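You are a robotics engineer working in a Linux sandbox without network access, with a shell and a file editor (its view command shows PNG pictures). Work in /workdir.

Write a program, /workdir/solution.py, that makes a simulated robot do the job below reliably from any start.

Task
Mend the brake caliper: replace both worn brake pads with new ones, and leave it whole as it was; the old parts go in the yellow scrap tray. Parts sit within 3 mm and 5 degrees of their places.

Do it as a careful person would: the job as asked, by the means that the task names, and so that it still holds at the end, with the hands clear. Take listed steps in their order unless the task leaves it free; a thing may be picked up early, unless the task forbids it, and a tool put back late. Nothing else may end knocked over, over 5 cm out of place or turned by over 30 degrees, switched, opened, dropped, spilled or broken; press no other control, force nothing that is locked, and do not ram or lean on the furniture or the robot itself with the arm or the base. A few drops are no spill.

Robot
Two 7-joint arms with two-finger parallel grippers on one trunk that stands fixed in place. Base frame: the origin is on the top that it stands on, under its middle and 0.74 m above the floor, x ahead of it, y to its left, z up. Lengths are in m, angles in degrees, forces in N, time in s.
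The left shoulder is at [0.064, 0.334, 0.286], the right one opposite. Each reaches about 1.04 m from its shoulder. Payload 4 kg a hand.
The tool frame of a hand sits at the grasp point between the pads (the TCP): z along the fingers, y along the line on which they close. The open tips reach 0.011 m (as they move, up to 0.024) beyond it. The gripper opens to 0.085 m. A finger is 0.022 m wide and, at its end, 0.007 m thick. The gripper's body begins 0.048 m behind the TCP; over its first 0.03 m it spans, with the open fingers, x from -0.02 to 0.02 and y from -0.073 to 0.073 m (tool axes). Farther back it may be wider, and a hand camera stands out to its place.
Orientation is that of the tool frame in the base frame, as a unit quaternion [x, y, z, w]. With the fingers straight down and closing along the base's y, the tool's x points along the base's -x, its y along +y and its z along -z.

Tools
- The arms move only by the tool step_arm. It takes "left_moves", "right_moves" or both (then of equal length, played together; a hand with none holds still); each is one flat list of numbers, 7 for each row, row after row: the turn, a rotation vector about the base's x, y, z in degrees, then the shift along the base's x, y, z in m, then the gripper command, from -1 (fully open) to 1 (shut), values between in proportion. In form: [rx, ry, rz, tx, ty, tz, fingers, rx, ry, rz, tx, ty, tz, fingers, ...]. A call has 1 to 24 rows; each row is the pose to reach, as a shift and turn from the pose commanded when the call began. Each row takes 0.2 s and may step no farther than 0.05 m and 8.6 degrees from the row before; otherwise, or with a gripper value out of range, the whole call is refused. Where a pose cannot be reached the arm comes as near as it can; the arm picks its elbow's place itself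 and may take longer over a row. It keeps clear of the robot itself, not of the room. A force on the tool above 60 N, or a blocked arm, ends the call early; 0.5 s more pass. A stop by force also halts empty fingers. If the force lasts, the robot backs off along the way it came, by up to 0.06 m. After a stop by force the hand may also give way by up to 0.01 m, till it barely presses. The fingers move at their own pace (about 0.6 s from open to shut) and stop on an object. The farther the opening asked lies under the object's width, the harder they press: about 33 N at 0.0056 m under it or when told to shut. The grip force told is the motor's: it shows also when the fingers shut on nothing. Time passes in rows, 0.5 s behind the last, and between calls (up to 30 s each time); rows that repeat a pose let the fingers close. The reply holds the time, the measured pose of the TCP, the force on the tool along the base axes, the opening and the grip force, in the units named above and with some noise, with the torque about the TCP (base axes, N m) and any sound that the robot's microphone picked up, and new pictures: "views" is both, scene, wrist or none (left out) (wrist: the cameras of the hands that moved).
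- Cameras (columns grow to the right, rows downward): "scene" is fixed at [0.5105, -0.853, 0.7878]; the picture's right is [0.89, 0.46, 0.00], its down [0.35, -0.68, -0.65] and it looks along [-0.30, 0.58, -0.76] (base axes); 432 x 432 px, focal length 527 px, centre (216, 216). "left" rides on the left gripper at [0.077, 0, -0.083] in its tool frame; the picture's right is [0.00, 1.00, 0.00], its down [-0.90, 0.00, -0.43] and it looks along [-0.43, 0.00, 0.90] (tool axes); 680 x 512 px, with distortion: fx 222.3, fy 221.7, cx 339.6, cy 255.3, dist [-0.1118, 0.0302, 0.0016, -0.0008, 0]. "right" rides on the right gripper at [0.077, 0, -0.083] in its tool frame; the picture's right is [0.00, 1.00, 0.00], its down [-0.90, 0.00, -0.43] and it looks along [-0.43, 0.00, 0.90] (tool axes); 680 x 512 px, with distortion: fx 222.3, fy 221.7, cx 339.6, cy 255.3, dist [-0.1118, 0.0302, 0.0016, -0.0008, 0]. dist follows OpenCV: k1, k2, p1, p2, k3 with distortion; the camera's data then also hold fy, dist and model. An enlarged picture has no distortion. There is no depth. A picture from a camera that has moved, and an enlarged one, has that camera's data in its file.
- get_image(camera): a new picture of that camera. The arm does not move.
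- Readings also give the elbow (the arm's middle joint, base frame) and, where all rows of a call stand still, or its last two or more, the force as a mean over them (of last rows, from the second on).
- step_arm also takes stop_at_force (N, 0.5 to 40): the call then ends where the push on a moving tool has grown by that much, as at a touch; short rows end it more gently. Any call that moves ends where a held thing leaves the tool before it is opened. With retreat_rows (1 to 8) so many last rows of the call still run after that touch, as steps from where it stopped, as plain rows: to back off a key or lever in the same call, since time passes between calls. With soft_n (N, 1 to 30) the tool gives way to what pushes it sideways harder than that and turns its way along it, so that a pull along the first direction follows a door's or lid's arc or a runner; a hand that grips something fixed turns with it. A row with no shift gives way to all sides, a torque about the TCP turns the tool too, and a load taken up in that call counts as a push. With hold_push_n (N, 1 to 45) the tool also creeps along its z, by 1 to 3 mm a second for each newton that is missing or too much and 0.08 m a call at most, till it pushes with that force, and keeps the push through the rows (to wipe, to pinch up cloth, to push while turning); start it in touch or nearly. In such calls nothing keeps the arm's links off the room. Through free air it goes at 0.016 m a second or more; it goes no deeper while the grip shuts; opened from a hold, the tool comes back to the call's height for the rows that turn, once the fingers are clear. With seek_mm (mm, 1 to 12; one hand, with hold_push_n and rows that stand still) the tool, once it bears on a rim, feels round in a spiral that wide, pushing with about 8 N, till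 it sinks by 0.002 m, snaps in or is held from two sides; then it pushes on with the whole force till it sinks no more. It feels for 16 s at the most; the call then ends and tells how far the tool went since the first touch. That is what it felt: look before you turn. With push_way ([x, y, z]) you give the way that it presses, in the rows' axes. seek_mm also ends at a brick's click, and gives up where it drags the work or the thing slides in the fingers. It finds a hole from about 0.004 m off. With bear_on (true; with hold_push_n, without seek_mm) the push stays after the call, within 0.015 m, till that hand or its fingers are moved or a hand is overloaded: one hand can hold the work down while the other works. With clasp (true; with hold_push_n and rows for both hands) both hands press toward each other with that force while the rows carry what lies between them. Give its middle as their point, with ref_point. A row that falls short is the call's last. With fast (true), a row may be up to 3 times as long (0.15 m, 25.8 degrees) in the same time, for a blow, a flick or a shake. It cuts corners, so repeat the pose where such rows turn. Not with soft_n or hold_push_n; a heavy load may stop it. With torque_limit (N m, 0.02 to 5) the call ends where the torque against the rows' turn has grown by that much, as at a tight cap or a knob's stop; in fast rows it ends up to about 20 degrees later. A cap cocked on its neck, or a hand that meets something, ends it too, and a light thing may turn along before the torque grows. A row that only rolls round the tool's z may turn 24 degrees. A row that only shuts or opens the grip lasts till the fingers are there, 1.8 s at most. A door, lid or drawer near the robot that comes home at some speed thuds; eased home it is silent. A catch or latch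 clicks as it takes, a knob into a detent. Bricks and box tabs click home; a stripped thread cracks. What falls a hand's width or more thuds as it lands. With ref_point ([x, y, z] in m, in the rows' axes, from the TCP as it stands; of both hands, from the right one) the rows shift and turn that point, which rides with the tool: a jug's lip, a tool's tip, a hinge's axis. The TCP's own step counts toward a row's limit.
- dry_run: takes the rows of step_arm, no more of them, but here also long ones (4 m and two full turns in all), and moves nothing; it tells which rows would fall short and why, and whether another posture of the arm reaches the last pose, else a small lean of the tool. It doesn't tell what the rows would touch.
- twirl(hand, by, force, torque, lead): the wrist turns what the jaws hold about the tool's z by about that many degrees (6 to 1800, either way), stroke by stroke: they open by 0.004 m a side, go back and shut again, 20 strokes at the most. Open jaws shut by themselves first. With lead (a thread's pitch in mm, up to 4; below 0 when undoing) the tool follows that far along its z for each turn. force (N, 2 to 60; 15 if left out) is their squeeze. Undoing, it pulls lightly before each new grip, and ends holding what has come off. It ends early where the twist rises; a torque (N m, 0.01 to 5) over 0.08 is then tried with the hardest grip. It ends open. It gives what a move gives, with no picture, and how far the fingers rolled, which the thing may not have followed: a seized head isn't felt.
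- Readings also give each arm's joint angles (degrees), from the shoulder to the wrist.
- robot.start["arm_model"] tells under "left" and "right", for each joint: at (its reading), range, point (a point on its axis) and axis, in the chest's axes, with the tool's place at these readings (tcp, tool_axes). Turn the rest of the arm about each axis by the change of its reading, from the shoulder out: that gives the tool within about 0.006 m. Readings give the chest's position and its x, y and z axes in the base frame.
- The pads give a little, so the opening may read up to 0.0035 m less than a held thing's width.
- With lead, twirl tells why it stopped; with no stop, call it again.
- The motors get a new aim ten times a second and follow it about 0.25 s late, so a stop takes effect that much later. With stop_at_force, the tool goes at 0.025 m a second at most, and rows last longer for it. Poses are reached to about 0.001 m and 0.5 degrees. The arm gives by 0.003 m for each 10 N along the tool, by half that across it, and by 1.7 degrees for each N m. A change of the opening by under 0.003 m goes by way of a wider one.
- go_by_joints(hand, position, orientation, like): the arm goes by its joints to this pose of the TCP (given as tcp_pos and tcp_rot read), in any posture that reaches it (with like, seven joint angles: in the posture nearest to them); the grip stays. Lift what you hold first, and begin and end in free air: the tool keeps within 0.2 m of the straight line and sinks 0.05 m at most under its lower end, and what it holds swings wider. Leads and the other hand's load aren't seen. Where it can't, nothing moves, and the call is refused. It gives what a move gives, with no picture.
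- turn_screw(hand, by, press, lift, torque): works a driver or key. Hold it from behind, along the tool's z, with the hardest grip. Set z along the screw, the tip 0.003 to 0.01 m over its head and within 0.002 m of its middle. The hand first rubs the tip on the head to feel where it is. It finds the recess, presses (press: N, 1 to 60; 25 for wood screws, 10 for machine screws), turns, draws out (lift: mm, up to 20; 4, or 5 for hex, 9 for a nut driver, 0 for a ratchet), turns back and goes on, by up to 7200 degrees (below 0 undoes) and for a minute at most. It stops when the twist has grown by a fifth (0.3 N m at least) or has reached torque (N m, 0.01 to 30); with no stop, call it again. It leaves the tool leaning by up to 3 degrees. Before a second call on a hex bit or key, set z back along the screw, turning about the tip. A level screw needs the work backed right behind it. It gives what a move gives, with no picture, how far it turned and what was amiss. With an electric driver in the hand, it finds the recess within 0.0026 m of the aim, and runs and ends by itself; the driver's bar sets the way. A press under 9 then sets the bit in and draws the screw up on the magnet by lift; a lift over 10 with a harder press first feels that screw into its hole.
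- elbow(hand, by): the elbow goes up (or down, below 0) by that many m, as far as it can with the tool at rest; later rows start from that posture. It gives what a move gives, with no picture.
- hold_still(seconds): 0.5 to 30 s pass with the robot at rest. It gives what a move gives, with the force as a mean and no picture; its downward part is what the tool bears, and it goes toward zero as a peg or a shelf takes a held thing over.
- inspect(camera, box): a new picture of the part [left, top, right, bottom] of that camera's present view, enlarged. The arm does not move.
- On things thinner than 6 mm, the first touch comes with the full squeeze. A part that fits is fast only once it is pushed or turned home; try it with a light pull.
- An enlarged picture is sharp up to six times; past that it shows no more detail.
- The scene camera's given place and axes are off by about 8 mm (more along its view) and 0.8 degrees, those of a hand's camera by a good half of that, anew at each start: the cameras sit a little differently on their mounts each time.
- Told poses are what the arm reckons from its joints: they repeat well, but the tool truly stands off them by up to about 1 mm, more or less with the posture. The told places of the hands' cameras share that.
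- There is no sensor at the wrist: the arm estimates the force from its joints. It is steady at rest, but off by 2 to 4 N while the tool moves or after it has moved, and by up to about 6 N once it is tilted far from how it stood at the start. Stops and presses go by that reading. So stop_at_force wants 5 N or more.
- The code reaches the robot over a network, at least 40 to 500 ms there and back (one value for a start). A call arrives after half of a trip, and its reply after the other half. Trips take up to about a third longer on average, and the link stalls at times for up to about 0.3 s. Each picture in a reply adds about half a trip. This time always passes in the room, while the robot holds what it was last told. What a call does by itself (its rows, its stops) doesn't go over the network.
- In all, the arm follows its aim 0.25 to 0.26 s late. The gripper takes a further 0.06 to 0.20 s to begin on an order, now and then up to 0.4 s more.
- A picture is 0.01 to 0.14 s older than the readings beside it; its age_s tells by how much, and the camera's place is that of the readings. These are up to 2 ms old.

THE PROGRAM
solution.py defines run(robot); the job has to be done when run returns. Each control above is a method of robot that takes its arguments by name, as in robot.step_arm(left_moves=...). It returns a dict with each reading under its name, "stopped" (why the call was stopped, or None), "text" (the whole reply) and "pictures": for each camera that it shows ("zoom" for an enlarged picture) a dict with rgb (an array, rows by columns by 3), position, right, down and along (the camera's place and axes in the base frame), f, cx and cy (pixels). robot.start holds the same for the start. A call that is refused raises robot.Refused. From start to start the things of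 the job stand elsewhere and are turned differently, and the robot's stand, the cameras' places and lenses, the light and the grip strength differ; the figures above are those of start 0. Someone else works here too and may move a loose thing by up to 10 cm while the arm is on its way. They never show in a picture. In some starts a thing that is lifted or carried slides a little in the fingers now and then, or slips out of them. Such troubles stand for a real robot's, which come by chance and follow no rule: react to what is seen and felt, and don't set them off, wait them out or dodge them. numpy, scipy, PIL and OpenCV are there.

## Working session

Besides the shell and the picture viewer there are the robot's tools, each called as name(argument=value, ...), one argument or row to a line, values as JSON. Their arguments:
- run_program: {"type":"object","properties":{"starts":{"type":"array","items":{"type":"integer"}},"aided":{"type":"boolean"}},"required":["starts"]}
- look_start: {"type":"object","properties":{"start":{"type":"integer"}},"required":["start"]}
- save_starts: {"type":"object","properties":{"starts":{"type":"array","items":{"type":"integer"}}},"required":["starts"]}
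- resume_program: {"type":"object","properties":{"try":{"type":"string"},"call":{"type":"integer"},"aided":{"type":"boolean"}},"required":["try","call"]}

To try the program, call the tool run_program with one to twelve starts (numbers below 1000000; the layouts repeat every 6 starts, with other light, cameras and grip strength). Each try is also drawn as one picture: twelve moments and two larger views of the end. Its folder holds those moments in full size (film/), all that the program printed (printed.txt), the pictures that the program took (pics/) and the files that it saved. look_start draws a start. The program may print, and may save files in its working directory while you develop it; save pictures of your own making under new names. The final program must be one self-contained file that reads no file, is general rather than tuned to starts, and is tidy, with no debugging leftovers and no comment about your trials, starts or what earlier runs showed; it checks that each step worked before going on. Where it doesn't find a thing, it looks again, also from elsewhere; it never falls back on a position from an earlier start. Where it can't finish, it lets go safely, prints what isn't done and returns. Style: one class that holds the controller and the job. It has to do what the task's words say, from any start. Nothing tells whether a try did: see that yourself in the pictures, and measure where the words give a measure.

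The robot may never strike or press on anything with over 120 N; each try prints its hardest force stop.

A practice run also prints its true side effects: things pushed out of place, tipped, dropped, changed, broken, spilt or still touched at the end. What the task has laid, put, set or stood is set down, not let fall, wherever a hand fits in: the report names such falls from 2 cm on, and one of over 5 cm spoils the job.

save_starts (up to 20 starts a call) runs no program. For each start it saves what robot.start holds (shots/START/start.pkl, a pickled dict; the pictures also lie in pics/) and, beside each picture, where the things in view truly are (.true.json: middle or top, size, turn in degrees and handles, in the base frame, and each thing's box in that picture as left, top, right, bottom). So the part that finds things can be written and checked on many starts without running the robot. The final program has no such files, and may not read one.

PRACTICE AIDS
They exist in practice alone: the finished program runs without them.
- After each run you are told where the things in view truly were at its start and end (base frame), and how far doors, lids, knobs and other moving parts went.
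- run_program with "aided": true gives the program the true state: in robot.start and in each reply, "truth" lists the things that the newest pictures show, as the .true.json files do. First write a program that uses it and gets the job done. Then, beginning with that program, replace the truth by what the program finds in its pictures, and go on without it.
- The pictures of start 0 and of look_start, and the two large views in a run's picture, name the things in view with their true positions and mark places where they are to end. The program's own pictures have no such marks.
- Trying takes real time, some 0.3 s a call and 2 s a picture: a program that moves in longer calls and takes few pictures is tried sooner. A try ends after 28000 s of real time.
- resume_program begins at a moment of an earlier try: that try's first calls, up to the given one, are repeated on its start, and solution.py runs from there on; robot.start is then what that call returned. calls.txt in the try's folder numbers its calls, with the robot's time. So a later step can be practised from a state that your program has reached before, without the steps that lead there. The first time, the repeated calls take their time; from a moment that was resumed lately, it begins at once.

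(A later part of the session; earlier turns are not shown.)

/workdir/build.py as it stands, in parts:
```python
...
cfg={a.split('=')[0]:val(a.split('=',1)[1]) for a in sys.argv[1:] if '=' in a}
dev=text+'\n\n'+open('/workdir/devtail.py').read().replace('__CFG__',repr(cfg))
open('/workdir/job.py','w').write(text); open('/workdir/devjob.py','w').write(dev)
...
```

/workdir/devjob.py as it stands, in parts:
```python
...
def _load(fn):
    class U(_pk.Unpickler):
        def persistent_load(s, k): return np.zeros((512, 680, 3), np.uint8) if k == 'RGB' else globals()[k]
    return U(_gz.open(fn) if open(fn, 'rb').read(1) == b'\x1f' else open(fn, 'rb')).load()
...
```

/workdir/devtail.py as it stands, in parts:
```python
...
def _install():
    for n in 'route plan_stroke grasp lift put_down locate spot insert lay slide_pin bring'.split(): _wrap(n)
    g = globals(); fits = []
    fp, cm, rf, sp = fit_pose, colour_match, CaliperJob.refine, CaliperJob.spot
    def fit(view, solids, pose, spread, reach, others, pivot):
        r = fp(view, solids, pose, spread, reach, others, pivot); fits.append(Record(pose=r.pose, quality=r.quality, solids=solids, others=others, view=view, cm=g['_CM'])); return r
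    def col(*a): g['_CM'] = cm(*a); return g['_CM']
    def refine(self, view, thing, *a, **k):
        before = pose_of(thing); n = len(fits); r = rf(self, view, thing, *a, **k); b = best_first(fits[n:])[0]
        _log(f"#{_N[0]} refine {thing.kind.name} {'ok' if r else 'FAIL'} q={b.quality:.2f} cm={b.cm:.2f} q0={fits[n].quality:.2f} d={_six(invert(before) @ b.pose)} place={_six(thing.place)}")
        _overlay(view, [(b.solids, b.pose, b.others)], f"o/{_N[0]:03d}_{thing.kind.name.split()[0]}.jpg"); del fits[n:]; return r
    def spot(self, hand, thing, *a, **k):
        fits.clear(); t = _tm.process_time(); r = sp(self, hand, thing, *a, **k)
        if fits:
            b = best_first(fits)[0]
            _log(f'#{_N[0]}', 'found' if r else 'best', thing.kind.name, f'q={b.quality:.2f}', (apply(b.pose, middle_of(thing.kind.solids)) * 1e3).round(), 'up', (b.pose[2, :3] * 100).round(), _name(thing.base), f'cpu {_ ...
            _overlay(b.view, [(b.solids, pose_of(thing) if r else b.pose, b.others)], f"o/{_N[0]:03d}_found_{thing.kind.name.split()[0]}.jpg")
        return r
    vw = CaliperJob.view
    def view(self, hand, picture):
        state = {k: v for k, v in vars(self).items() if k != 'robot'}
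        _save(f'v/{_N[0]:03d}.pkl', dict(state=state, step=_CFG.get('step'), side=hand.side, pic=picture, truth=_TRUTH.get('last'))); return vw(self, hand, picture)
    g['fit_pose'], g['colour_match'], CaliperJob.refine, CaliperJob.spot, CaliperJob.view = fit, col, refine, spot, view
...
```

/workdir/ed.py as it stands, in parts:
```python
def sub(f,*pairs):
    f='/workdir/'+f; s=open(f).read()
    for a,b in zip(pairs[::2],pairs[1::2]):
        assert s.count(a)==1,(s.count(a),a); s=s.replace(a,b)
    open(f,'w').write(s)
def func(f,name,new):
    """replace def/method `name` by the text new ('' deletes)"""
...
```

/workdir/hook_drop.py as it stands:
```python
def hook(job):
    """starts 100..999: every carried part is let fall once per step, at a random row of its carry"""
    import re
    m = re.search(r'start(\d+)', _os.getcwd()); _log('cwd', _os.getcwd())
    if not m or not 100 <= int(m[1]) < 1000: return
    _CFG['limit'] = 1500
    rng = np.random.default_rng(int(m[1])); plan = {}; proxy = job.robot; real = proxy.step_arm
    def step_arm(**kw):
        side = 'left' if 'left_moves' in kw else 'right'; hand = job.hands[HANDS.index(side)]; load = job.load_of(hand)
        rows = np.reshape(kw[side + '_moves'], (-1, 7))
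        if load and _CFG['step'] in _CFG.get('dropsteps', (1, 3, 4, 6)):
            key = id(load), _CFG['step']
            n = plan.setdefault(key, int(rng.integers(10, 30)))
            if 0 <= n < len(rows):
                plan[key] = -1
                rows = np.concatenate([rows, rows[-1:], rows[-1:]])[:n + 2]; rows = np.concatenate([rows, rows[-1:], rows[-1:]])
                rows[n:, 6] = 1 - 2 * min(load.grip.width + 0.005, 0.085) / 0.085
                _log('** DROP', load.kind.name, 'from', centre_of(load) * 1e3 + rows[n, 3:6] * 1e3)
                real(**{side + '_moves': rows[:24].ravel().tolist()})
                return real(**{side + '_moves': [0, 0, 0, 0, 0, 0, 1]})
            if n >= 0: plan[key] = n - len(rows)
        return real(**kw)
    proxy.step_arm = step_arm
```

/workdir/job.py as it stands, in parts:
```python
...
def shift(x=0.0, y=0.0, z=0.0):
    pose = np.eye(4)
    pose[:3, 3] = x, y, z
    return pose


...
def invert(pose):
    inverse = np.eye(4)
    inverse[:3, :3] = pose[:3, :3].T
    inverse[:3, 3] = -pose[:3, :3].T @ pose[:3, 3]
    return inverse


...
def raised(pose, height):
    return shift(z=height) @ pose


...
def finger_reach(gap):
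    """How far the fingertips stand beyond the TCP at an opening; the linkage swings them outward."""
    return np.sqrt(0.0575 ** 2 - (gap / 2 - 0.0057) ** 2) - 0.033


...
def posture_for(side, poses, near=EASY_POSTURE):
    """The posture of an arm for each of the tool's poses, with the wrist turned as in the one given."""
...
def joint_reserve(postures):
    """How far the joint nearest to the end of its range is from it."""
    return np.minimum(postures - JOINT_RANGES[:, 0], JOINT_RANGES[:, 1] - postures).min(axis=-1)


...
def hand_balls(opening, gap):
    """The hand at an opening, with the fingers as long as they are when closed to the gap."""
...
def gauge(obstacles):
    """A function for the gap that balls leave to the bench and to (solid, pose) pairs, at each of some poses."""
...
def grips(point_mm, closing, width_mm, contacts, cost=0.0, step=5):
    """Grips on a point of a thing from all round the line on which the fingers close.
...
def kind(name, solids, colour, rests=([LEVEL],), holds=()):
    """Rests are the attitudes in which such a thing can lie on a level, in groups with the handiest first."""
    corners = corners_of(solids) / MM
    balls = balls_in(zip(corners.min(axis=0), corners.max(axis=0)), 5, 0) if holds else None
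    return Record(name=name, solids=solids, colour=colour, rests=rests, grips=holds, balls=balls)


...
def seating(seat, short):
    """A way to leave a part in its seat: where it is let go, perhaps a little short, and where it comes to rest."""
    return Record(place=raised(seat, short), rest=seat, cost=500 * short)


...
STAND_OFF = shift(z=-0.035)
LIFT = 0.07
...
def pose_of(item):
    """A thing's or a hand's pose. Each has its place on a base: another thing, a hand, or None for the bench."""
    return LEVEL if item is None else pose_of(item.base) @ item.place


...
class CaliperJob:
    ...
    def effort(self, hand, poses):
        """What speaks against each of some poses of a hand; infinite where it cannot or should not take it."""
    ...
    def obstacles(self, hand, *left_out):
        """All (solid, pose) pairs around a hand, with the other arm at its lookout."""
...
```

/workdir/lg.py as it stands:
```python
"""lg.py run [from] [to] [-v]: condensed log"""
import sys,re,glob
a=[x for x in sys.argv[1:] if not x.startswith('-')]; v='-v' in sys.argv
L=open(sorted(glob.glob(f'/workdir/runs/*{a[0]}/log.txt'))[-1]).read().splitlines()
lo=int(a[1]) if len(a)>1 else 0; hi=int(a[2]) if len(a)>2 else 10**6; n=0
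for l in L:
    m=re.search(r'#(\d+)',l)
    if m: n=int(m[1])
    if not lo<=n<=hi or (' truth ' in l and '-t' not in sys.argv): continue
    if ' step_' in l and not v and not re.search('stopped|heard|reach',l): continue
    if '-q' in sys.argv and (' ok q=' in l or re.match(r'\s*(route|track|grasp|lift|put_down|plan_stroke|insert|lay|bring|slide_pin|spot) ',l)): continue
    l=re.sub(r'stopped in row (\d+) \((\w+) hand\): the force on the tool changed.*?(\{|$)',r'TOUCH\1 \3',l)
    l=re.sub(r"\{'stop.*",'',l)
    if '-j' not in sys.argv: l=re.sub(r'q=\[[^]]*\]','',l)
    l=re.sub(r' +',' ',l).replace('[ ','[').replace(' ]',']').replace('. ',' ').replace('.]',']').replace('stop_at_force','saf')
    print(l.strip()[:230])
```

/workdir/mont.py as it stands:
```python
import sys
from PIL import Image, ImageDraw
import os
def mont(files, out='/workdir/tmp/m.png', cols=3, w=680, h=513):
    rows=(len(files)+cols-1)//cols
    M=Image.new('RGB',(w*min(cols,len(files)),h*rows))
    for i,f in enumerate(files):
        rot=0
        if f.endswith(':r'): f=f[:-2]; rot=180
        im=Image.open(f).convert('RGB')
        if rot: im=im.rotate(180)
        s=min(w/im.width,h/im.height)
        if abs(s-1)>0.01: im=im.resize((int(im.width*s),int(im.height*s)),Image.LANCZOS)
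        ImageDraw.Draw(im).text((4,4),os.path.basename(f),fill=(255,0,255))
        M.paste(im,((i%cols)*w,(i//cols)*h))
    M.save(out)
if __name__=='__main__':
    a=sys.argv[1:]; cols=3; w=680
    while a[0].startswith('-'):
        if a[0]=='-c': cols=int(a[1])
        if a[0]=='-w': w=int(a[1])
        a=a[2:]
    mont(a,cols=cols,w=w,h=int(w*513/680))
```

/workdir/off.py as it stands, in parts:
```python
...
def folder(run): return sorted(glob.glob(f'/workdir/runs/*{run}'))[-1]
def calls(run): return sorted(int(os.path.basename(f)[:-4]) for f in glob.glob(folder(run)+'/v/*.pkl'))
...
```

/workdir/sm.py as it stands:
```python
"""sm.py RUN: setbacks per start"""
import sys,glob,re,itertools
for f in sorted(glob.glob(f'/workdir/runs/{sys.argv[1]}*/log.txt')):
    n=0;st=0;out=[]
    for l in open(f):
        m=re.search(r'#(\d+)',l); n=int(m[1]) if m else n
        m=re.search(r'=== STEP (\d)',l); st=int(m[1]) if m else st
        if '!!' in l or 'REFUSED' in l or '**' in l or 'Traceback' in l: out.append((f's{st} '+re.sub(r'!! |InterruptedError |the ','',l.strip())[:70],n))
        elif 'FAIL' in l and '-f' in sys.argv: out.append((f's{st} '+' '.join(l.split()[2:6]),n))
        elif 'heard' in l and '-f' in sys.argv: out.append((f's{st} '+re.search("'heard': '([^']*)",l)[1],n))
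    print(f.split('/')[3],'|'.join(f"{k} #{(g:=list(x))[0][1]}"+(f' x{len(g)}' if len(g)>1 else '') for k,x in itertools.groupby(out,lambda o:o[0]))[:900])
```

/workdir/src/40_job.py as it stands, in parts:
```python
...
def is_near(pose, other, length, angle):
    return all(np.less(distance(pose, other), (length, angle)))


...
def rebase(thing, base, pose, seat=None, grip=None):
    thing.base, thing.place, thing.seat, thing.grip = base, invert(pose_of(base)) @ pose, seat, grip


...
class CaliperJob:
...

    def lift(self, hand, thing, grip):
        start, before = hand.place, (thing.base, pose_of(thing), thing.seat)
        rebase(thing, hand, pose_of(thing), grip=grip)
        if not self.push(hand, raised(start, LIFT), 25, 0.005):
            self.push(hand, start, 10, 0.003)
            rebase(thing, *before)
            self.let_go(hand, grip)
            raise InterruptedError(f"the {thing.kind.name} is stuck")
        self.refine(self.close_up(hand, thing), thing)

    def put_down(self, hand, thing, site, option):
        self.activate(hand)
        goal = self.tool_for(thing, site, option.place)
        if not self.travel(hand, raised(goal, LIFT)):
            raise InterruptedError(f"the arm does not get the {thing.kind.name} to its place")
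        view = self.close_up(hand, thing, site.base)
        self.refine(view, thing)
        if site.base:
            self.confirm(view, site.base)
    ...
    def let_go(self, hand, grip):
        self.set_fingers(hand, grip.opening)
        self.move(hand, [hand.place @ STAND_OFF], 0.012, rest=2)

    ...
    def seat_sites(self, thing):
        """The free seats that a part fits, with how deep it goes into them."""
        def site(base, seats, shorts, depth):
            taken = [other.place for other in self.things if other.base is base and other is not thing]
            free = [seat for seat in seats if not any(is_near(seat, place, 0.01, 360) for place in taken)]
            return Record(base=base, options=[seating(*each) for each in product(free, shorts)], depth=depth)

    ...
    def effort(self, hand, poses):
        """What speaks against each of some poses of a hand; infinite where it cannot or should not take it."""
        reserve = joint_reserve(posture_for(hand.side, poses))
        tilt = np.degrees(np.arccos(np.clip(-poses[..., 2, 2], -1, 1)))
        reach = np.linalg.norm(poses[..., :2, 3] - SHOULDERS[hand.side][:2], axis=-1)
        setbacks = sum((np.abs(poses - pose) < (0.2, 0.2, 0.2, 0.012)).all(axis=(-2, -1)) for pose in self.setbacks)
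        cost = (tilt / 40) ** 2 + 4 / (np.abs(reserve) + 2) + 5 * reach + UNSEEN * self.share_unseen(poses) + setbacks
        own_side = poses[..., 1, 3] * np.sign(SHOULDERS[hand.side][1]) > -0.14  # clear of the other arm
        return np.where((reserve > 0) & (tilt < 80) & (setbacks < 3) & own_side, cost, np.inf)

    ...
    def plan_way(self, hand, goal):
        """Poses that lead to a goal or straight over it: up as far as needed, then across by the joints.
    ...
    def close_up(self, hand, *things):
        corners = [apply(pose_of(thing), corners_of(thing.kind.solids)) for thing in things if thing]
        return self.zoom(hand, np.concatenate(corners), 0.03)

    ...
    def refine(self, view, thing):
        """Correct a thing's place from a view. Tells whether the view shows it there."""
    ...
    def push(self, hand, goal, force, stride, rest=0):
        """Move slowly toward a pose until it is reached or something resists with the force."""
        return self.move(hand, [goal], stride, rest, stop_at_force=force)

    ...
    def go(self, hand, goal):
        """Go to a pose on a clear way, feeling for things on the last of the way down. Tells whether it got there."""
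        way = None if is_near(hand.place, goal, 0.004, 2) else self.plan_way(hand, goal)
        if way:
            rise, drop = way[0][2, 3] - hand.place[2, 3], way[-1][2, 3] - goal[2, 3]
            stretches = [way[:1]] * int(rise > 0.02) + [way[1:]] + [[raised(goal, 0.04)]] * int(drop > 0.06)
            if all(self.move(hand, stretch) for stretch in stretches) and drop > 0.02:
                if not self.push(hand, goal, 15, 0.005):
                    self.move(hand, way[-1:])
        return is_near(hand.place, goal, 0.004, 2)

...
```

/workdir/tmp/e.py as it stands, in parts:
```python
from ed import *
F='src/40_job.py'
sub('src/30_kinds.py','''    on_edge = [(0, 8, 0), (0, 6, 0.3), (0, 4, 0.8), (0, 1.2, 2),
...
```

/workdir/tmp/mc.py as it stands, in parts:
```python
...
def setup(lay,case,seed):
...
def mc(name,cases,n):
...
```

```bash
cd /workdir && grep -n -E "cover" runs/029_start53/log.txt | grep -E "refine|found" | cut -c1-170 | sed -n 3,9p; grep -E "to bench" runs/029*/log.txt | grep -v held | cut -c5-17,45-110; timeout 500 python3 - <<'E'
exec(open('/workdir/tmp/mc.py').read())
j,t,sites=setup(3,'worn',5)
start=pose_of(t); hand=j.active; poses=np.array([g.pose for g in t.kind.grips]); e=j.effort(hand,start@poses)
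obs=j.obstacles(hand,t)+[(p,start) for p in t.kind.solids]; G=gauge(obs); R=[]
for i in np.nonzero(np.isfinite(e))[0]:
    g=t.kind.grips[i]; T=start@g.pose; b=hand_balls(g.opening,g.width)
    R.append((G(b,[T])[0],i))
print(len(obs))
for c,i in sorted(R)[::-1][:8]:
    g=t.kind.grips[i]; T=start@g.pose; b=hand_balls(g.opening,g.width)
    way=[T,T@STAND_OFF,raised(T,LIFT/3),raised(T,LIFT)]
    print(round(c*1e3,2),g.width,round(g.cost,1),(T[:3,2]*100).round(),G(b,way)*1e3,joint_reserve(posture_for('left',np.array(way))))
E
```

```text
38:     #34 refine cover ok q=0.99 cm=1.00 q0=0.99 d=[-0.2  0.1  2.2  0.1  3.8  0.2] place=[  3.    0.1  26.9 175.3  -0.2 -40.7]
44:     #37 refine cover ok q=0.96 cm=1.00 q0=0.96 d=[ 0.7 -0.  -2.  -0.2 -3.7  0. ] place=[  4.5   0.1  28.4 173.7  -0.2 -46.3]
53:   #44 refine cover ok q=0.87 cm=0.97 q0=0.87 d=[ 0.7  0.9 -2.2 -1.3  0.2 -0.1] place=[ 61.4 160.1   0.    0.    0.  -30.1]
177:   #124 refine cover FAIL q=0.04 cm=0.08 q0=0.04 d=[-3.8 -3.2  1.5  0.2  0.5 -0.6] place=[ 61.4 160.1   0.    0.    0.  -30.1]
179:   #126 found cover q=0.92 [-34. 277.   8.] up [  0.  -1. 100.]  cpu 9 TRUE (-33 274 10 y108 t0)
180:   #127 refine cover ok q=0.92 cm=0.98 q0=0.90 d=[-0.5 -0.1  0.4  0.4 -0.1  0. ] place=[-33.5 276.2   0.   -0.   -0.  108.1]
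413:     #274 refine cover ok q=0.99 cm=1.00 q0=0.99 d=[-0.2 -0.5 -0.1 -0.2 -0.9 -0.8] place=[-33.  275.9   0.   -0.   -0.  107.4]
/029_start38/t=0.4 z=[-14.  31. -94.] to bench [320. 360.   0.] up [  0.   0. 1
/029_start44/t=0.4 z=[-17.  39. -91.] to bench [ 80. 200.   0.] up [  0.   0. 1
/029_start45/t=0.0 z=[-17.   3. -98.] to bench [340. 340.   0.] up [  0.   0. 1
/029_start46/st=0.4 z=[ -6. -50. -86.] to bench [  80. -200.    0.] up [  0.   
/029_start47/t=0.4 z=[  7.  50. -86.] to bench [ 40. 200.   0.] up [  0.   0. 1
/029_start48/st=0.4 z=[  5. -50. -86.] to bench [  80. -220.    0.] up [  0.   
/029_start49/t=0.4 z=[  6.  42. -91.] to bench [ 80. 140.   0.] up [  0.   0. 1
/029_start50/t=0.4 z=[-14.  32. -94.] to bench [320. 360.   0.] up [  0.   0. 1
/029_start51/t=0.0 z=[-17.   3. -98.] to bench [220. 100.   0.] up [  0.   0. 1
/029_start52/st=0.4 z=[ -6. -50. -87.] to bench [  80. -200.    0.] up [  0.   
/029_start53/t=0.4 z=[  7.  50. -87.] to bench [ 60. 160.   0.] up [  0.   0. 1
/029_start55/t=0.4 z=[  6.  42. -91.] to bench [ 80. 140.   0.] up [  0.   0. 1
70
-5.06 0.06 4 [-36. -34. -87.] [-5.1  6.3  2.8 22.7] [10.1 13.3 10.2 11.5]
-7.12 0.06 4.5 [-51. -49. -71.] [-7.1 12.6  8.7 13.1] [22.6 26.6 22.1 22. ]
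-7.48 0.06 2.8 [-36. -34. -87.] [-7.5  5.9  3.2 21.8] [ 9.9 13.1 10.  11.2]
-9.1 0.06 3.3 [-51. -49. -71.] [-9.1 10.6  7.3 13.1] [22.3 26.3 21.8 21.6]
-9.21 0.06 2.3 [-36. -34. -87.] [-9.2  5.3  3.4 21.2] [ 9.7 12.9  9.8 11. ]
-10.51 0.06 2.8 [-51. -49. -71.] [-10.5   9.2   6.3  13.3] [22.1 26.  21.6 21.4]
-10.77 0.065 7 [ 62. -66. -42.] [-10.8 -17.5  -9.7  -9.7] [ 1.   4.  -1.2 -4.5]
-14.81 0.065 2.5 [-23.  25. -94.] [-14.8 -15.9  -9.8  15.5] [0.1 2.9 0.6 2.9]
```

```bash
cd /workdir && cat >> off.py <<'E'
def trace(run,key,upto=999):
    last=None
    for n in calls(run):
        if n>upto: break
        c=_load(f"{folder(run)}/v/{n:03d}.pkl")
        p=[(*np.round(np.array(x['centre'])*1e3).astype(int).tolist(),x['yaw'],x['tilt']) for x in (c['truth'] or []) if key in x['name'] and 'centre' in x]
        if p:
            if p!=last: print(prev if last else '','->',n,'s',c['step'],p)
            last=p; prev=n
E
python3 - <<'E'
from off import *
trace('029_start53','cover',200); trace('029_start53','worn',135)
E
python3 lg.py 029_start53 112 134 -v 2>/dev/null | cut -c1-150
```

```text
 -> 7 s 0 [(204, 250, 116, -98.0, 0)]
30 -> 34 s 1 [(204, 251, 186, -98.0, 0)]
34 -> 37 s 1 [(61, 160, 78, -30.0, 4)]
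37 -> 44 s 1 [(62, 159, 10, -30.0, 0)]
112 -> 118 s 3 [(-33, 274, 10, 108.0, 0)]
 -> 34 s 1 [(212, 249, 90, -98.0, 0), (195, 251, 90, 82.0, 0)]
108 -> 112 s 3 [(212, 249, 153, -98.0, 0), (195, 251, 90, 82.0, 0)]
112 -> 118 s 3 [(33, 184, 3, -175.0, 90), (195, 251, 90, 82.0, 0)]
118 -> 124 s 3 [(33, 184, 3, -175.0, 90)]
124 -> 125 s 3 [(33, 184, 3, -175.0, 90), (195, 251, 90, 82.0, 0)]
#112 refine worn pad ok q=0.92 cm=0.95 q0=0.92 d=[-0.6 -1.2 -6.8 -1.9 0.4 -0.2] place=[24.4 -0 77.5 -114.6 -114.5 23.4]
route worn pad
-> left w=22 cost=0.8 held to scrap tray [-13 63 6] up [0 87 50] z [-51 -31 -80] cpu 0
put_down left worn pad
#113 step_2 l t=184.4 p=[220.5 248.3 244.4] F=[-0.5 0.0 -3.6] gap=22.0
#114 step_21 l t=188.2 p=[201.6 71.7 166.8] F=[-1.5 -0.2 -2.5] gap=0.0 stopped in row 16 (left hand): the held thing left the tool; the commanded pose
#115 step_1 l t=189.2 p=[201.7 71.5 167.2] F=[-1.3 0.3 -2.0] gap=30.0
!! InterruptedError the worn pad keeps slipping out of the fingers
locate caliper
#116 step_13 l t=192.4 p=[171.3 313.6 289.7] F=[0.5 -0.3 -1.3] gap=30.0
#117 hold_0 r t=193.5 p=[360.1 -250.5 469.6] F=[2.3 -0.5 -0.4] gap=85.3 seconds=0.5
#118 refine caliper ok q=0.88 cm=0.96 q0=0.88 d=[-0.4 0 -0.1 -0 -0 -0.2] place=[202.9 250.7 0.1 0 0.1 -98.4]
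locate scrap tray
#119 step_9 l t=196.8 p=[217.4 104.1 247.6] F=[-1.6 1.0 -0.5] gap=30.0
#120 hold_0 r t=197.9 p=[360.1 -250.5 469.6] F=[2.6 -0.6 -1.2] gap=85.3 seconds=0.5
#121 refine scrap tray ok q=0.90 cm=1.00 q0=0.90 d=[0.5 -1.8 -1.4 -0 0.1 -0.1] place=[195.7 -13.5 -0.5 0.1 -0 91.7]
locate cover
#122 step_5 l t=200.2 p=[112.1 203.8 175.2] F=[0.5 -1.6 -0.1] gap=30.0
#123 hold_0 r t=201.3 p=[360.1 -250.5 469.6] F=[3.3 -1.0 0.1] gap=85.3 seconds=0.5
#124 refine cover FAIL q=0.04 cm=0.08 q0=0.04 d=[-3.8 -3.2 1.5 0.2 0.5 -0.6] place=[61.4 160.1 0 0 0 -30.1]
spot left cover
#126 found cover q=0.92 [-34 277 8] up [0 -1 100] cpu 9 TRUE (-33 274 10 y108 t0)
#127 refine cover ok q=0.92 cm=0.98 q0=0.90 d=[-0.5 -0.1 0.4 0.4 -0.1 0] place=[-33.5 276.2 0 -0 -0 108.1]
locate worn pad
#128 step_3 l t=213.2 p=[174.6 125.8 163.9] F=[-1.2 2.2 -0.4] gap=30.0
#129 hold_0 r t=214.3 p=[360.1 -250.5 469.6] F=[2.1 -2.1 0.2] gap=85.3 seconds=0.5
#130 refine worn pad FAIL q=0.00 cm=0.00 q0=0.00 d=[0 0 0 0 0 0] place=[174.7 79.4 3 90 0 0]
spot left worn pad
#132 found worn pad q=0.84 [32 187 0] up [1 -100 -0] cpu 8 TRUE (33 184 3 y-175 t90) (195 251 90 y82 t0)
#133 refine worn pad ok q=0.79 cm=0.90 q0=0.61 d=[-0.6 -1 0.4 0.1 -0 0.5] place=[30 216 2 -5.5 124.7 -124.7]
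bring worn pad
route worn pad
-> left w=65 cost=7.0 z=[-3 34 -94] to scrap tray [26 55 6] up [0 -100 0] z [-18 29 -94] cpu 0
grasp left worn pad
#134 step_5 l t=225.8 p=[33.7 177.1 94.7] F=[0.9 -1.1 -0.9] gap=74.3
```

```bash
cd /workdir; python3 - <<'E'
import glob,re,numpy as np
N=0;small=[]
for f in sorted(glob.glob('/workdir/runs/01[48]*/log.txt')+glob.glob('/workdir/runs/02[059]*/log.txt')):
    L=open(f).read().split('\n'); held=False; out=[]
    for l in L:
        if re.match(r'\s*lift ',l): held=True;k=0
        if held and re.search(r'step_1 ',l): held=False
        if 'DROP' in l: held=False
        if held and 'left the tool' in l: out.append(f"LOST{k}{re.search(r'#\d+',l)[0]}"); held=False
        m=re.search(r'#(\d+) refine (worn pad|new pad|cover) (\w+) q=([\d.]+).*? d=\[(.*?)\]',l)
        if held and m:
            d=np.array(m[5].split(),float); k+=1; N+=k==1
            if k==1: small.append((np.linalg.norm(d[:3]),np.linalg.norm(d[3:])))
            if np.linalg.norm(d[:3])>3.5 or np.linalg.norm(d[3:])>6 or m[3]!='ok': out.append(f"{m[2][:4]}{k}#{m[1]} {m[3] if m[3]!='ok' else ''} x{d[0]:.0f} z{d[2]:.0f} r{d[4]:.0f}")
    if out and int(re.search(r'start(\d+)',f)[1])<100: print(f.split('/')[3],' | '.join(out)[:260])
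print(N,np.percentile(small,[50,90,95],axis=0))
E
```

```text
014_start8 LOST0#110
018_start13 new 2#138  x0 z-4 r0 | new 2#157  x0 z-4 r-0
018_start15 worn2#86 FAIL x0 z-1 r-0 | worn2#106 FAIL x0 z-2 r-0
018_start17 LOST0#136 | cove1#226  x-0 z-4 r1
020_start21 worn2#89 FAIL x-0 z-0 r0 | worn2#108 FAIL x0 z-1 r-0
020_start22 cove2#37  x-0 z-4 r1 | LOST0#147
020_start31 new 2#175  x-0 z-4 r-0
025_start22 worn2#93  x-0 z-4 r0
029_start38 LOST1#130
029_start45 worn2#113 FAIL x-0 z-0 r0
029_start47 LOST0#131
029_start48 cove2#37  x-0 z-4 r1 | LOST1#148
029_start51 worn2#91 FAIL x-0 z-2 r0 | worn2#111 FAIL x-0 z3 r0
029_start53 worn1#112  x-1 z-7 r0 | LOST1#114
227 [[0.86023253 0.7       ]
 [1.57860013 1.90262976]
 [1.97329489 2.09624528]]
```

```bash
cd /workdir && for a in "029_start38 126 130" "029_start48 144 148" "029_start47 129 131"; do python3 lg.py $a -v 2>/dev/null | cut -c1-130 | grep -v -E "^(route|put_down|lift)"; echo; done
```

```text
#126 step_1 l t=228.4 p=[128.5 555.7 80.3] F=[-0.4 -1.4 0.2] gap=21.8
#127 step_15 l t=232.0 p=[128.3 555.9 151] F=[0.4 -0.4 -1.7] gap=21.8 saf=25
#128 refine new pad ok q=0.92 cm=0.98 q0=0.92 d=[0.4 0.1 -0.3 0.1 -0.3 0] place=[-13.7 -0.4 70.9 -118.6 119.1 -15.5]
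-> left w=22 cost=0.3 held to caliper [0 9 60] up [0 0 100] z [-25 -10 -96] cpu 0
#129 step_22 l t=237.4 p=[220.7 445.9 191.2] F=[0.9 -0.1 -0.6] gap=21.8
#130 step_22 l t=239.2 p=[229.3 416 200.9] F=[1.6 -1.0 0.6] gap=0.0 stopped in row 7 (left hand): the held thing left the tool; th

#144 step_5 r t=292.7 p=[156.2 -591.1 80.5] F=[-1.2 -0.9 -0.1] gap=31.2 saf=10
#145 step_1 r t=294.1 p=[155.9 -591.1 81.6] F=[-2.3 -0.3 0.2] gap=21.8
#146 step_15 r t=298.0 p=[156.1 -590.7 151] F=[-2.3 0.7 -1.4] gap=21.8 saf=25
#147 refine new pad ok q=0.94 cm=0.97 q0=0.94 d=[-0.2 -0.3 0.3 -0.2 0.1 -0] place=[9.4 -0.1 72.5 -122.2 -121.9 10.3]
-> right w=22 cost=0.3 held to caliper [-0 -9 60] up [0 0 100] z [-17 -2 -98] cpu 0
#148 step_22 r t=301.7 p=[241.3 -507 175.9] F=[-3.2 -2.0 -0.3] gap=0.0 stopped in row 10 (right hand): the held thing left the too

#129 step_5 l t=237.8 p=[202.3 250.2 131.6] F=[1.6 -0.7 1.0] gap=31.2 saf=10
#130 step_1 l t=238.9 p=[202.6 250.1 131.7] F=[1.6 -0.4 0.6] gap=22.0
#131 step_15 l t=241.3 p=[202.9 250.5 163.6] F=[1.4 -1.1 1.7] gap=0.0 saf=25 stopped in row 9 (left hand): the held thing left the
```

```bash
cd /workdir && python3 - <<'E'
from ed import *
func('src/40_job.py','lift','''
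    def lift(self, hand, thing, grip):
        """Lift a thing. If it sticks, or is seen to have slid in the fingers, it is put back."""
        start, base, pose, seat = hand.place, thing.base, pose_of(thing), thing.seat
        origin = Record(base=base, depth=next((site.depth for site in self.seat_sites(thing) if site.base is base), 0))
        as_it_was = seating(thing.place if seat is None else seat, 0)
        rebase(thing, hand, pose, grip=grip)
        if not self.push(hand, raised(start, LIFT), 25, 0.005):
            self.push(hand, start, 10, 0.003)
            rebase(thing, base, pose, seat)
            self.let_go(hand, grip)
            raise InterruptedError(f"the {thing.kind.name} is stuck")
        self.refine(self.close_up(hand, thing), thing)
        tips = shift(z=finger_reach(grip.width))
        if not is_near(invert(thing.place) @ tips, grip.pose @ tips, 0.004, 360):
            self.put_down(hand, thing, origin, as_it_was)
            raise InterruptedError(f"the {thing.kind.name} keeps sliding in the fingers")
''')
sub('src/40_job.py','''        way = None if is_near(hand.place, goal, 0.004, 2) else self.plan_way(hand, goal)
        if way:
''','''        if is_near(hand.place, goal, 0.012, 6):
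            self.push(hand, goal, 15, 0.005)
        elif way := self.plan_way(hand, goal):
''')
sub('hook_drop.py','rng.integers(10, 30)','rng.integers(12, 44)')
sub('devtail.py',"'route plan_stroke grasp","'route plan_stroke drag grasp")
E
sed -i 's/UNSEEN \* self.share_unseen/6 * self.share_unseen/; /^UNSEEN = 6/d' src/40_job.py
python3 --version; python3 build.py hook=/workdir/hook_drop.py limit=2500; sed -i "s/_CFG\['limit'\] = 1500/_CFG['limit'] = 2500/" hook_drop.py
```

```text
Python 3.13.15
```

run_program(
  starts=[53,112,113,114,115,116,117],
  aided=true,
)

```text
start 53: the program ran to its end; ended at 456 s after 280 calls; force stops 0; side effects: none; picture: runs/031_start53/film.png
truly, at the start (base frame, m): brake caliper middle [0.204, 0.25, 0.056], turned -98.0 degrees; new brake pad middle [0.201, 0.542, 0.039], turned -86.0 degrees; pad pin middle [0.196, 0.273, 0.098], turned -98.0 degrees; pad pin middle [0.19, 0.231, 0.098], turned -98.0 degrees; dust cover middle [0.204, 0.25, 0.116], turned -98.0 degrees; yellow scrap tray top [0.195, -0.015, 0.004], turned -88.0 degrees; brake caliper leaflet middle [0.462, 0.219, 0.133], turned -87.0 degrees; brake pad board middle [0.164, 0.539, 0.016], turned -86.0 degrees; yellow scrap tray middle [0.195, -0.015, 0.02], turned -88.0 degrees; teal t-shirt middle [0.515, 0.892, 0.038], its own corners (two of the hem, then the upper outer ends) [[0.387, 0.941, 0.006], [0.457, 0.784, 0.006], [0.534, 0.811, 0.018], [0.478, 0.945, 0.005]], the middle of its top edge [0.558, 0.81, 0.008], 13% lying open
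truly, at the end (base frame, m): brake caliper middle [0.204, 0.25, 0.056], turned -98.0 degrees; new brake pad middle [0.21, 0.249, 0.09], turned -98.0 degrees; new brake pad middle [0.197, 0.251, 0.09], turned 82.0 degrees; pad pin middle [0.196, 0.272, 0.098], turned -99.0 degrees; pad pin middle [0.19, 0.231, 0.098], turned -98.0 degrees; dust cover middle [0.204, 0.25, 0.116], turned -98.0 degrees; worn brake pad middle [0.157, -0.015, 0.007], turned 122.0 degrees; worn brake pad middle [0.237, -0.013, 0.007], turned -58.0 degrees; yellow scrap tray top [0.195, -0.015, 0.004], turned -88.0 degrees; brake caliper leaflet middle [0.462, 0.219, 0.133], turned -87.0 degrees

start 112: the program ran to its end; ended at 774 s after 426 calls; force stops 0; side effects: none; picture: runs/031_start112/film.png
truly, at the start (base frame, m): brake caliper middle [0.208, -0.311, 0.056], turned 83.0 degrees; new brake pad middle [0.26, -0.584, 0.039], turned 87.0 degrees; new brake pad middle [0.17, -0.579, 0.039], turned 87.0 degrees; pad pin middle [0.216, -0.333, 0.098], turned 83.0 degrees; pad pin middle [0.221, -0.291, 0.098], turned 83.0 degrees; dust cover middle [0.208, -0.311, 0.116], turned 83.0 degrees; yellow scrap tray top [0.206, -0.013, 0.004], turned 84.0 degrees; brake pad board middle [0.207, -0.581, 0.016], turned 87.0 degrees; yellow scrap tray middle [0.206, -0.013, 0.02], turned 84.0 degrees
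truly, at the end (base frame, m): brake caliper middle [0.208, -0.311, 0.056], turned 83.0 degrees; new brake pad middle [0.201, -0.31, 0.09], turned 83.0 degrees; new brake pad middle [0.214, -0.311, 0.09], turned -97.0 degrees; pad pin middle [0.216, -0.333, 0.098], turned 83.0 degrees; pad pin middle [0.221, -0.291, 0.098], turned 83.0 degrees; dust cover middle [0.208, -0.311, 0.116], turned 84.0 degrees; worn brake pad middle [0.245, -0.012, 0.007], turned -112.0 degrees; worn brake pad middle [0.17, -0.011, 0.007], turned 54.0 degrees; yellow scrap tray top [0.206, -0.013, 0.004], turned 84.0 degrees

start 113: the program ran to its end; ended at 1552 s after 821 calls; force stops 0; side effects: none; picture: runs/031_start113/film.png
truly, at the start (base frame, m): brake caliper middle [0.204, 0.25, 0.056], turned -98.0 degrees; new brake pad middle [0.111, 0.536, 0.039], turned -86.0 degrees; new brake pad middle [0.201, 0.542, 0.039], turned -86.0 degrees; pad pin middle [0.196, 0.273, 0.098], turned -98.0 degrees; pad pin middle [0.19, 0.231, 0.098], turned -98.0 degrees; dust cover middle [0.204, 0.25, 0.116], turned -98.0 degrees; yellow scrap tray top [0.195, -0.015, 0.004], turned -88.0 degrees; brake caliper leaflet middle [0.462, 0.219, 0.133], turned -87.0 degrees; yellow scrap tray middle [0.195, -0.015, 0.02], turned -88.0 degrees; teal t-shirt middle [0.515, 0.892, 0.038], its own corners (two of the hem, then the upper outer ends) [[0.387, 0.941, 0.006], [0.457, 0.784, 0.006], [0.534, 0.811, 0.018], [0.478, 0.945, 0.005]], the middle of its top edge [0.558, 0.81, 0.008], 13% lying open; washing basket middle [0.393, 0.884, 0.043], turned -90.0 degrees; brake pad board middle [0.164, 0.539, 0.016], turned -86.0 degrees; teal t-shirt middle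 [0.263, 0.882, 0.04], its own corners (two of the hem, then the upper outer ends) [[0.328, 0.902, 0.006], [0.316, 0.912, 0.006], [0.348, 0.877, 0.005], [0.299, 0.997, 0.044]], the middle of its top edge [0.215, 0.914, 0.08], 12% lying open
truly, at the end (base frame, m): brake caliper middle [0.204, 0.25, 0.056], turned -98.0 degrees; new brake pad middle [0.21, 0.249, 0.09], turned -98.0 degrees; new brake pad middle [0.197, 0.251, 0.09], turned 82.0 degrees; pad pin middle [0.196, 0.272, 0.098], turned -98.0 degrees; pad pin middle [0.19, 0.231, 0.098], turned -98.0 degrees; dust cover middle [0.3, 0.14, 0.01], turned 30.0 degrees; worn brake pad middle [0.155, -0.016, 0.007], turned 121.0 degrees; worn brake pad middle [0.236, -0.013, 0.007], turned -58.0 degrees; yellow scrap tray top [0.195, -0.015, 0.004], turned -88.0 degrees; brake caliper leaflet middle [0.462, 0.219, 0.133], turned -87.0 degrees
Stopped, as the cover does not go into its place. Not done: put the cover back on; check the scrap tray.

start 114: the program ran to its end; ended at 1017 s after 535 calls; force stops 0; side effects: brk worn was dropped, not set down; brk pad was dropped, not set down; brk pad was dropped, not set down; picture: runs/031_start114/film.png
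truly, at the start (base frame, m): brake caliper middle [0.228, -0.302, 0.056], turned 95.0 degrees; new brake pad middle [0.249, -0.607, 0.039], turned 80.0 degrees; new brake pad middle [0.16, -0.592, 0.039], turned 80.0 degrees; pad pin middle [0.241, -0.322, 0.098], turned 95.0 degrees; pad pin middle [0.237, -0.28, 0.098], turned 95.0 degrees; dust cover middle [0.228, -0.302, 0.116], turned 95.0 degrees; yellow scrap tray top [0.233, -0.022, 0.004], turned 57.0 degrees; brake pad board middle [0.197, -0.598, 0.016], turned 80.0 degrees; yellow scrap tray middle [0.233, -0.022, 0.02], turned 57.0 degrees
truly, at the end (base frame, m): brake caliper middle [0.228, -0.302, 0.056], turned 95.0 degrees; new brake pad middle [0.221, -0.302, 0.09], turned 96.0 degrees; new brake pad middle [0.235, -0.301, 0.09], turned -85.0 degrees; pad pin middle [0.241, -0.322, 0.098], turned 95.0 degrees; pad pin middle [0.237, -0.28, 0.098], turned 95.0 degrees; dust cover middle [0.228, -0.302, 0.116], turned 96.0 degrees; worn brake pad middle [0.265, -0.043, 0.007], turned 56.0 degrees; worn brake pad middle [0.201, 0.0, 0.007], turned -34.0 degrees; yellow scrap tray top [0.233, -0.022, 0.004], turned 57.0 degrees

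start 115: the program ran to its end; ended at 849 s after 507 calls; force stops 0; side effects: brk worn was dropped, not set down; picture: runs/031_start115/film.png
truly, at the start (base frame, m): brake caliper middle [0.201, 0.264, 0.056], turned -98.0 degrees; new brake pad middle [0.114, 0.557, 0.039], turned -103.0 degrees; new brake pad middle [0.201, 0.537, 0.039], turned -103.0 degrees; pad pin middle [0.193, 0.286, 0.098], turned -98.0 degrees; pad pin middle [0.187, 0.245, 0.098], turned -98.0 degrees; dust cover middle [0.201, 0.264, 0.116], turned -98.0 degrees; yellow scrap tray top [0.232, 0.002, 0.004], turned -119.0 degrees; brake caliper leaflet middle [0.483, 0.207, 0.133], turned -89.0 degrees; yellow scrap tray middle [0.232, 0.002, 0.02], turned -119.0 degrees; brake pad board middle [0.165, 0.545, 0.016], turned -103.0 degrees
truly, at the end (base frame, m): brake caliper middle [0.201, 0.264, 0.056], turned -98.0 degrees; new brake pad middle [0.207, 0.263, 0.09], turned -98.0 degrees; new brake pad middle [0.194, 0.264, 0.09], turned 82.0 degrees; pad pin middle [0.193, 0.286, 0.098], turned -98.0 degrees; pad pin middle [0.187, 0.245, 0.098], turned -98.0 degrees; dust cover middle [0.201, 0.264, 0.116], turned -97.0 degrees; worn brake pad middle [0.197, 0.023, 0.007], turned 29.0 degrees; worn brake pad middle [0.297, 0.028, 0.007], turned -65.0 degrees; yellow scrap tray top [0.236, 0.007, 0.004], turned -118.0 degrees; brake caliper leaflet middle [0.483, 0.207, 0.133], turned -89.0 degrees

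start 116: the program ran to its end; ended at 857 s after 502 calls; force stops 0; side effects: brk cover is still touched; picture: runs/031_start116/film.png
truly, at the start (base frame, m): brake caliper middle [0.207, 0.28, 0.056], turned -66.0 degrees; new brake pad middle [0.12, 0.556, 0.039], turned -90.0 degrees; new brake pad middle [0.21, 0.555, 0.039], turned -90.0 degrees; pad pin middle [0.188, 0.295, 0.098], turned -66.0 degrees; pad pin middle [0.205, 0.257, 0.098], turned -66.0 degrees; dust cover middle [0.207, 0.28, 0.116], turned -66.0 degrees; yellow scrap tray top [0.185, 0.01, 0.004], turned -110.0 degrees; brake caliper leaflet middle [0.472, 0.195, 0.133], turned -103.0 degrees; teal t-shirt middle [0.515, 0.892, 0.038], its own corners (two of the hem, then the upper outer ends) [[0.387, 0.941, 0.006], [0.457, 0.784, 0.006], [0.534, 0.811, 0.018], [0.478, 0.945, 0.005]], the middle of its top edge [0.558, 0.81, 0.008], 13% lying open; washing basket middle [0.393, 0.884, 0.043], turned -90.0 degrees; teal t-shirt middle [0.263, 0.882, 0.04], its own corners (two of the hem, then the upper outer ends) [[0.328, 0.902, 0.006], [0.316, 0.912, 0.006], [0.348, 0.877, 0.005], [0.299, 0.997, 0.044]], the middle of its top edge [0.215, 0.914, 0.08], 12% lying open; yellow scrap tray middle [0.185, 0.01, 0.02], turned -110.0 degrees; brake pad board middle [0.173, 0.556, 0.016], turned -90.0 degrees
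truly, at the end (base frame, m): brake caliper middle [0.205, 0.279, 0.056], turned -68.0 degrees; new brake pad middle [0.211, 0.281, 0.09], turned -68.0 degrees; new brake pad middle [0.199, 0.276, 0.09], turned 112.0 degrees; pad pin middle [0.187, 0.294, 0.098], turned -68.0 degrees; pad pin middle [0.203, 0.255, 0.098], turned -68.0 degrees; dust cover middle [0.204, 0.28, 0.185], turned -69.0 degrees; worn brake pad middle [0.148, 0.024, 0.007], turned -170.0 degrees; worn brake pad middle [0.225, -0.005, 0.007], turned -110.0 degrees; yellow scrap tray top [0.185, 0.01, 0.004], turned -110.0 degrees; brake caliper leaflet middle [0.472, 0.195, 0.133], turned -103.0 degrees; yellow scrap tray middle [0.185, 0.01, 0.02], turned -110.0 degrees; brake pad board middle [0.173, 0.555, 0.016], turned -90.0 degrees
Stopped, as there is nowhere to put the cover down. Not done: put the cover back on; check the scrap tray.
The hands are not clear, as there is nowhere to put the cover down.

start 117: the program ran to its end; ended at 900 s after 557 calls; force stops 0; side effects: brk worn was dropped, not set down; picture: runs/031_start117/film.png
truly, at the start (base frame, m): brake caliper middle [0.32, 0.211, 0.056], turned 169.0 degrees; new brake pad middle [0.559, 0.261, 0.039], turned -171.0 degrees; new brake pad middle [0.572, 0.172, 0.039], turned -171.0 degrees; pad pin middle [0.344, 0.218, 0.098], turned 169.0 degrees; pad pin middle [0.302, 0.226, 0.098], turned 169.0 degrees; dust cover middle [0.32, 0.211, 0.116], turned 169.0 degrees; yellow scrap tray top [0.064, 0.166, 0.004], turned 178.0 degrees; brake caliper leaflet middle [0.319, -0.088, 0.133], turned 174.0 degrees; brake pad board middle [0.567, 0.209, 0.016], turned -171.0 degrees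; yellow scrap tray middle [0.064, 0.166, 0.02], turned 178.0 degrees
truly, at the end (base frame, m): brake caliper middle [0.32, 0.211, 0.056], turned 169.0 degrees; new brake pad middle [0.559, 0.261, 0.039], turned -171.0 degrees; new brake pad middle [0.572, 0.172, 0.039], turned -171.0 degrees; pad pin middle [0.351, 0.257, 0.096], turned 169.0 degrees; pad pin middle [0.309, 0.265, 0.096], turned 168.0 degrees; dust cover middle [0.22, 0.101, 0.01], turned 150.0 degrees; worn brake pad middle [0.062, 0.126, 0.007], turned 27.0 degrees; worn brake pad middle [0.216, 0.265, 0.009], turned 67.0 degrees; yellow scrap tray top [0.064, 0.166, 0.004], turned 178.0 degrees; brake caliper leaflet middle [0.319, -0.088, 0.133], turned 174.0 degrees
Stopped, as no hand can get at the worn pad. Not done: lay the worn pads in the scrap tray; set the new pads in; push the pins home; put the cover back on; check the scrap tray.
```

```bash
cd /workdir; python3 sm.py 031 | sed -E 's/keeps slipping out of fingers/LOST/g; s/\*\* DROP [a-z ]*from/DROP/g; s/\.[0-9]//g; s/  +/ /g' | cut -c1-640; cat runs/031_start114/printed.txt
```

```text
031_start112 s1 DROP [ 177 -262 178] #40|s1 cover LOST #43|s3 DROP [167 -8 87] #150|s3 worn pad LOST #153|s3 DROP [ 216 -311 155] #172|s3 worn pad LOST #175|s4 new pad LOST #213 x2|s4 DROP [ 259 -584. 77. ] #241|s4 new pad LOST #244|s4 DROP [ 170 -578 99] #309|s4 new pad LOST #312|s6 DROP [ 20 119 18. ] #385
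031_start113 s1 DROP [117 199 137] #39|s1 cover LOST #42|s3 DROP [211 248 200] #121|s3 worn pad LOST #124|s3 no hand can get at worn pad #133|s3 worn pad is not seen where it should be #149 x2|s3 no hand can get at worn pad #181|s3 worn pad is not seen where it should be #196 x2|s3 DROP [231 137 137] #244|s3 worn pad LOST #247|s4 DROP [211 248 161] #294|s4 new pad LOST #297|s4 DROP [219 270. 188] #361|s4 new pad LOST #364|s4 no hand can get at new pad #381|s6 DROP [204 249 158] #530|s6 cover LOST #533|s6 cover does not go into its place #563 x17|s6 cover is not seen where it should be #745 x3|s6 cover does not go into its plac
031_start114 s1 DROP [ 157 -223. 143] #40|s1 cover LOST #43|s1 no hand can get at cover #78 x2|s3 worn pad is not seen where it should be #191 x3|s3 DROP [ 232. -293 198] #223|s3 worn pad LOST #226|s3 DROP [ 245 -219 166] #266|s3 worn pad LOST #269|s3 no hand can get at worn pad #289 x2|s4 DROP [ 220 -302 191. ] #345|s4 new pad LOST #348|s4 DROP [ 256 -487 138] #370|s4 new pad LOST #373|s6 DROP [ 289 -187 143] #480|s6 cover LOST #483
031_start115 s1 DROP [ 80 140 64] #41|s1 cover LOST #44|s3 DROP [213 219 179] #123|s3 worn pad LOST #126|s3 DROP [280 25 95] #220|s3 worn pad LOST #223|s4 DROP [170 518 125] #241|s4 new pad LOST #244|s4 new pad is not seen where it should be #296|s4 DROP [266 387 146] #332|s4 new pad LOST #335|s6 DROP [ 80 140 60] #461|s6 cover LOST #464
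031_start116 s1 DROP [ 76 199 120. ] #38|s1 cover LOST #41|s3 DROP [234 170 156] #97|s3 worn pad LOST #100|s3 DROP [196 275 180] #148|s3 worn pad LOST #151|s4 DROP [199 475 139] #202|s4 new pad LOST #205|s4 new pad is not seen where it should be #258|s4 DROP [267 358 159] #290|s4 new pad LOST #293|s6 DROP [204 278 177] #402|s6 cover LOST #405|s6 cover does not go into its place #502|s6 RuntimeError there is nowhere to put cover down #502 x2
031_start117 s1 DROP [297 173 166. ] #38|s1 cover LOST #41|s1 cover is not seen where it should be #75|s3 DROP [317 203 258] #169|s3 worn pad LOST #172|s3 DROP [259 184 152] #214|s3 worn pad LOST #217|s3 no hand can get at worn pad #246 x27
031_start53 
```

```bash
cd /workdir && cat > ev.py <<'E'
"""ev.py RUN [step]: compact event list"""
import sys,re,glob
f=glob.glob(f'/workdir/runs/*{sys.argv[1]}/log.txt')[-1]; n=0; st=0
for l in open(f):
    m=re.search(r'#(\d+)',l); n=int(m[1]) if m else n
    m=re.search(r'=== STEP (\d)',l); st=m[1] if m else st
    if len(sys.argv)>2 and str(st) not in sys.argv[2]: continue
    l=re.sub(r'\s+',' ',l.strip()); l=re.sub(r'(\d)\.(?=[ \]])',r'\1',l); l=re.sub(r' cpu \d+','',l).replace('[ ','[').replace('-0 ','0 ').replace('InterruptedError the ','')
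    if 'DROP' in l or '!!' in l or l.startswith('drag') or re.search(r'^-> (left|right) w.* z=',l) or re.search(r'-> (insert|lay)',l): print(n,l[:125])
    elif re.search('found (worn|new|cover)',l): print(l[:150])
E
python3 ev.py 031_start114 34
```

```text
186 -> right w=22 cost=0.3 z=[-42 -4 -91] to scrap tray [0 -66 6] up [0 -87 50] z [48 -32 -82]
191 !! worn pad is not seen where it should be
195 -> right w=22 cost=0.3 z=[-43 -4 -90] to scrap tray [0 -66 6] up [0 -87 50] z [48 -32 -82]
200 !! worn pad is not seen where it should be
204 -> right w=22 cost=1.5 z=[-65 -6 -76] to scrap tray [0 -66 6] up [0 -87 50] z [29 -19 -94]
209 !! worn pad is not seen where it should be
213 -> right w=22 cost=0.3 z=[-18 -1 -98] to scrap tray [-13 -62 6] up [0 -87 50] z [34 -69 -64]
223 ** DROP worn pad from [232 -293.7 198.8]
226 !! worn pad keeps slipping out of the fingers
#236 found worn pad q=0.75 [225 -302 133] up [-2 -3 100] TRUE (226 -302 133 y96 t2) (237 -301 90 y-85 t0)
237 -> right w=22 cost=0.3 z=[-45 -3 -89] to scrap tray [0 -66 6] up [0 87 50] z [48 -32 -82]
256 -> right w=22 cost=0.8 z=[-42 -4 -91] to scrap tray [0 66 6] up [0 87 50] z [-48 32 -82]
266 ** DROP worn pad from [245.2 -219.1 166.2]
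269 !! worn pad keeps slipping out of the fingers
#282 found worn pad q=0.96 [204 -208 11] up [30 95 6] TRUE (265 -43 7 y56 t90) (205 -208 12 y-65 t87)
283 -> right w=22 cost=2.2 z=[-9 -36 -93] to scrap tray [30 40 7] up [0 100 0] z [-10 -15 -98]
283 drag worn pad
289 !! InterruptedError no hand can get at the worn pad
#300 found worn pad q=0.98 [169 -186 1] up [-1 100 1] TRUE (265 -43 7 y56 t90) (169 -186 3 y-68 t90)
301 -> right w=22 cost=6.0 z=[-39 -16 -91] to scrap tray [30 40 7] up [0 100 0] z [-23 -35 -91]
301 drag worn pad
307 !! InterruptedError no hand can get at the worn pad
316 -> right w=22 cost=6.0 z=[-46 -19 -87] to scrap tray [30 40 7] up [0 100 0] z [-28 -42 -87]
335 -> right w=22 cost=0.0 z=[-17 3 -98] to caliper [0 9 60] up [0 0 100] z [-17 -2 -98]
345 ** DROP new pad from [220.8 -302.5 191 ]
348 !! new pad keeps slipping out of the fingers
#358 found new pad q=0.87 [221 -303 89] up [0 -1 100] caliper TRUE (221 -302 90 y96 t0) (160 -592 39 y80 t1)
360 -> right w=22 cost=0.3 z=[17 -3 -99] to caliper [0 -9 60] up [0 0 100] z [-17 -2 -99]
370 ** DROP new pad from [256.5 -487.4 138.6]
373 !! new pad keeps slipping out of the fingers
#387 found new pad q=0.96 [388 -459 3] up [0 100 0] TRUE (221 -302 90 y96 t0) (387 -459 5 y101 t90)
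388 -> right w=65 cost=1.8 z=[9 2 -100] to bench [335 -414 7] up [0 100 0] z [-4 -8 -100]
408 -> right w=22 cost=2.2 z=[17 30 -94] to caliper [0 -9 60] up [0 0 100] z [-94 -9 -34]
```

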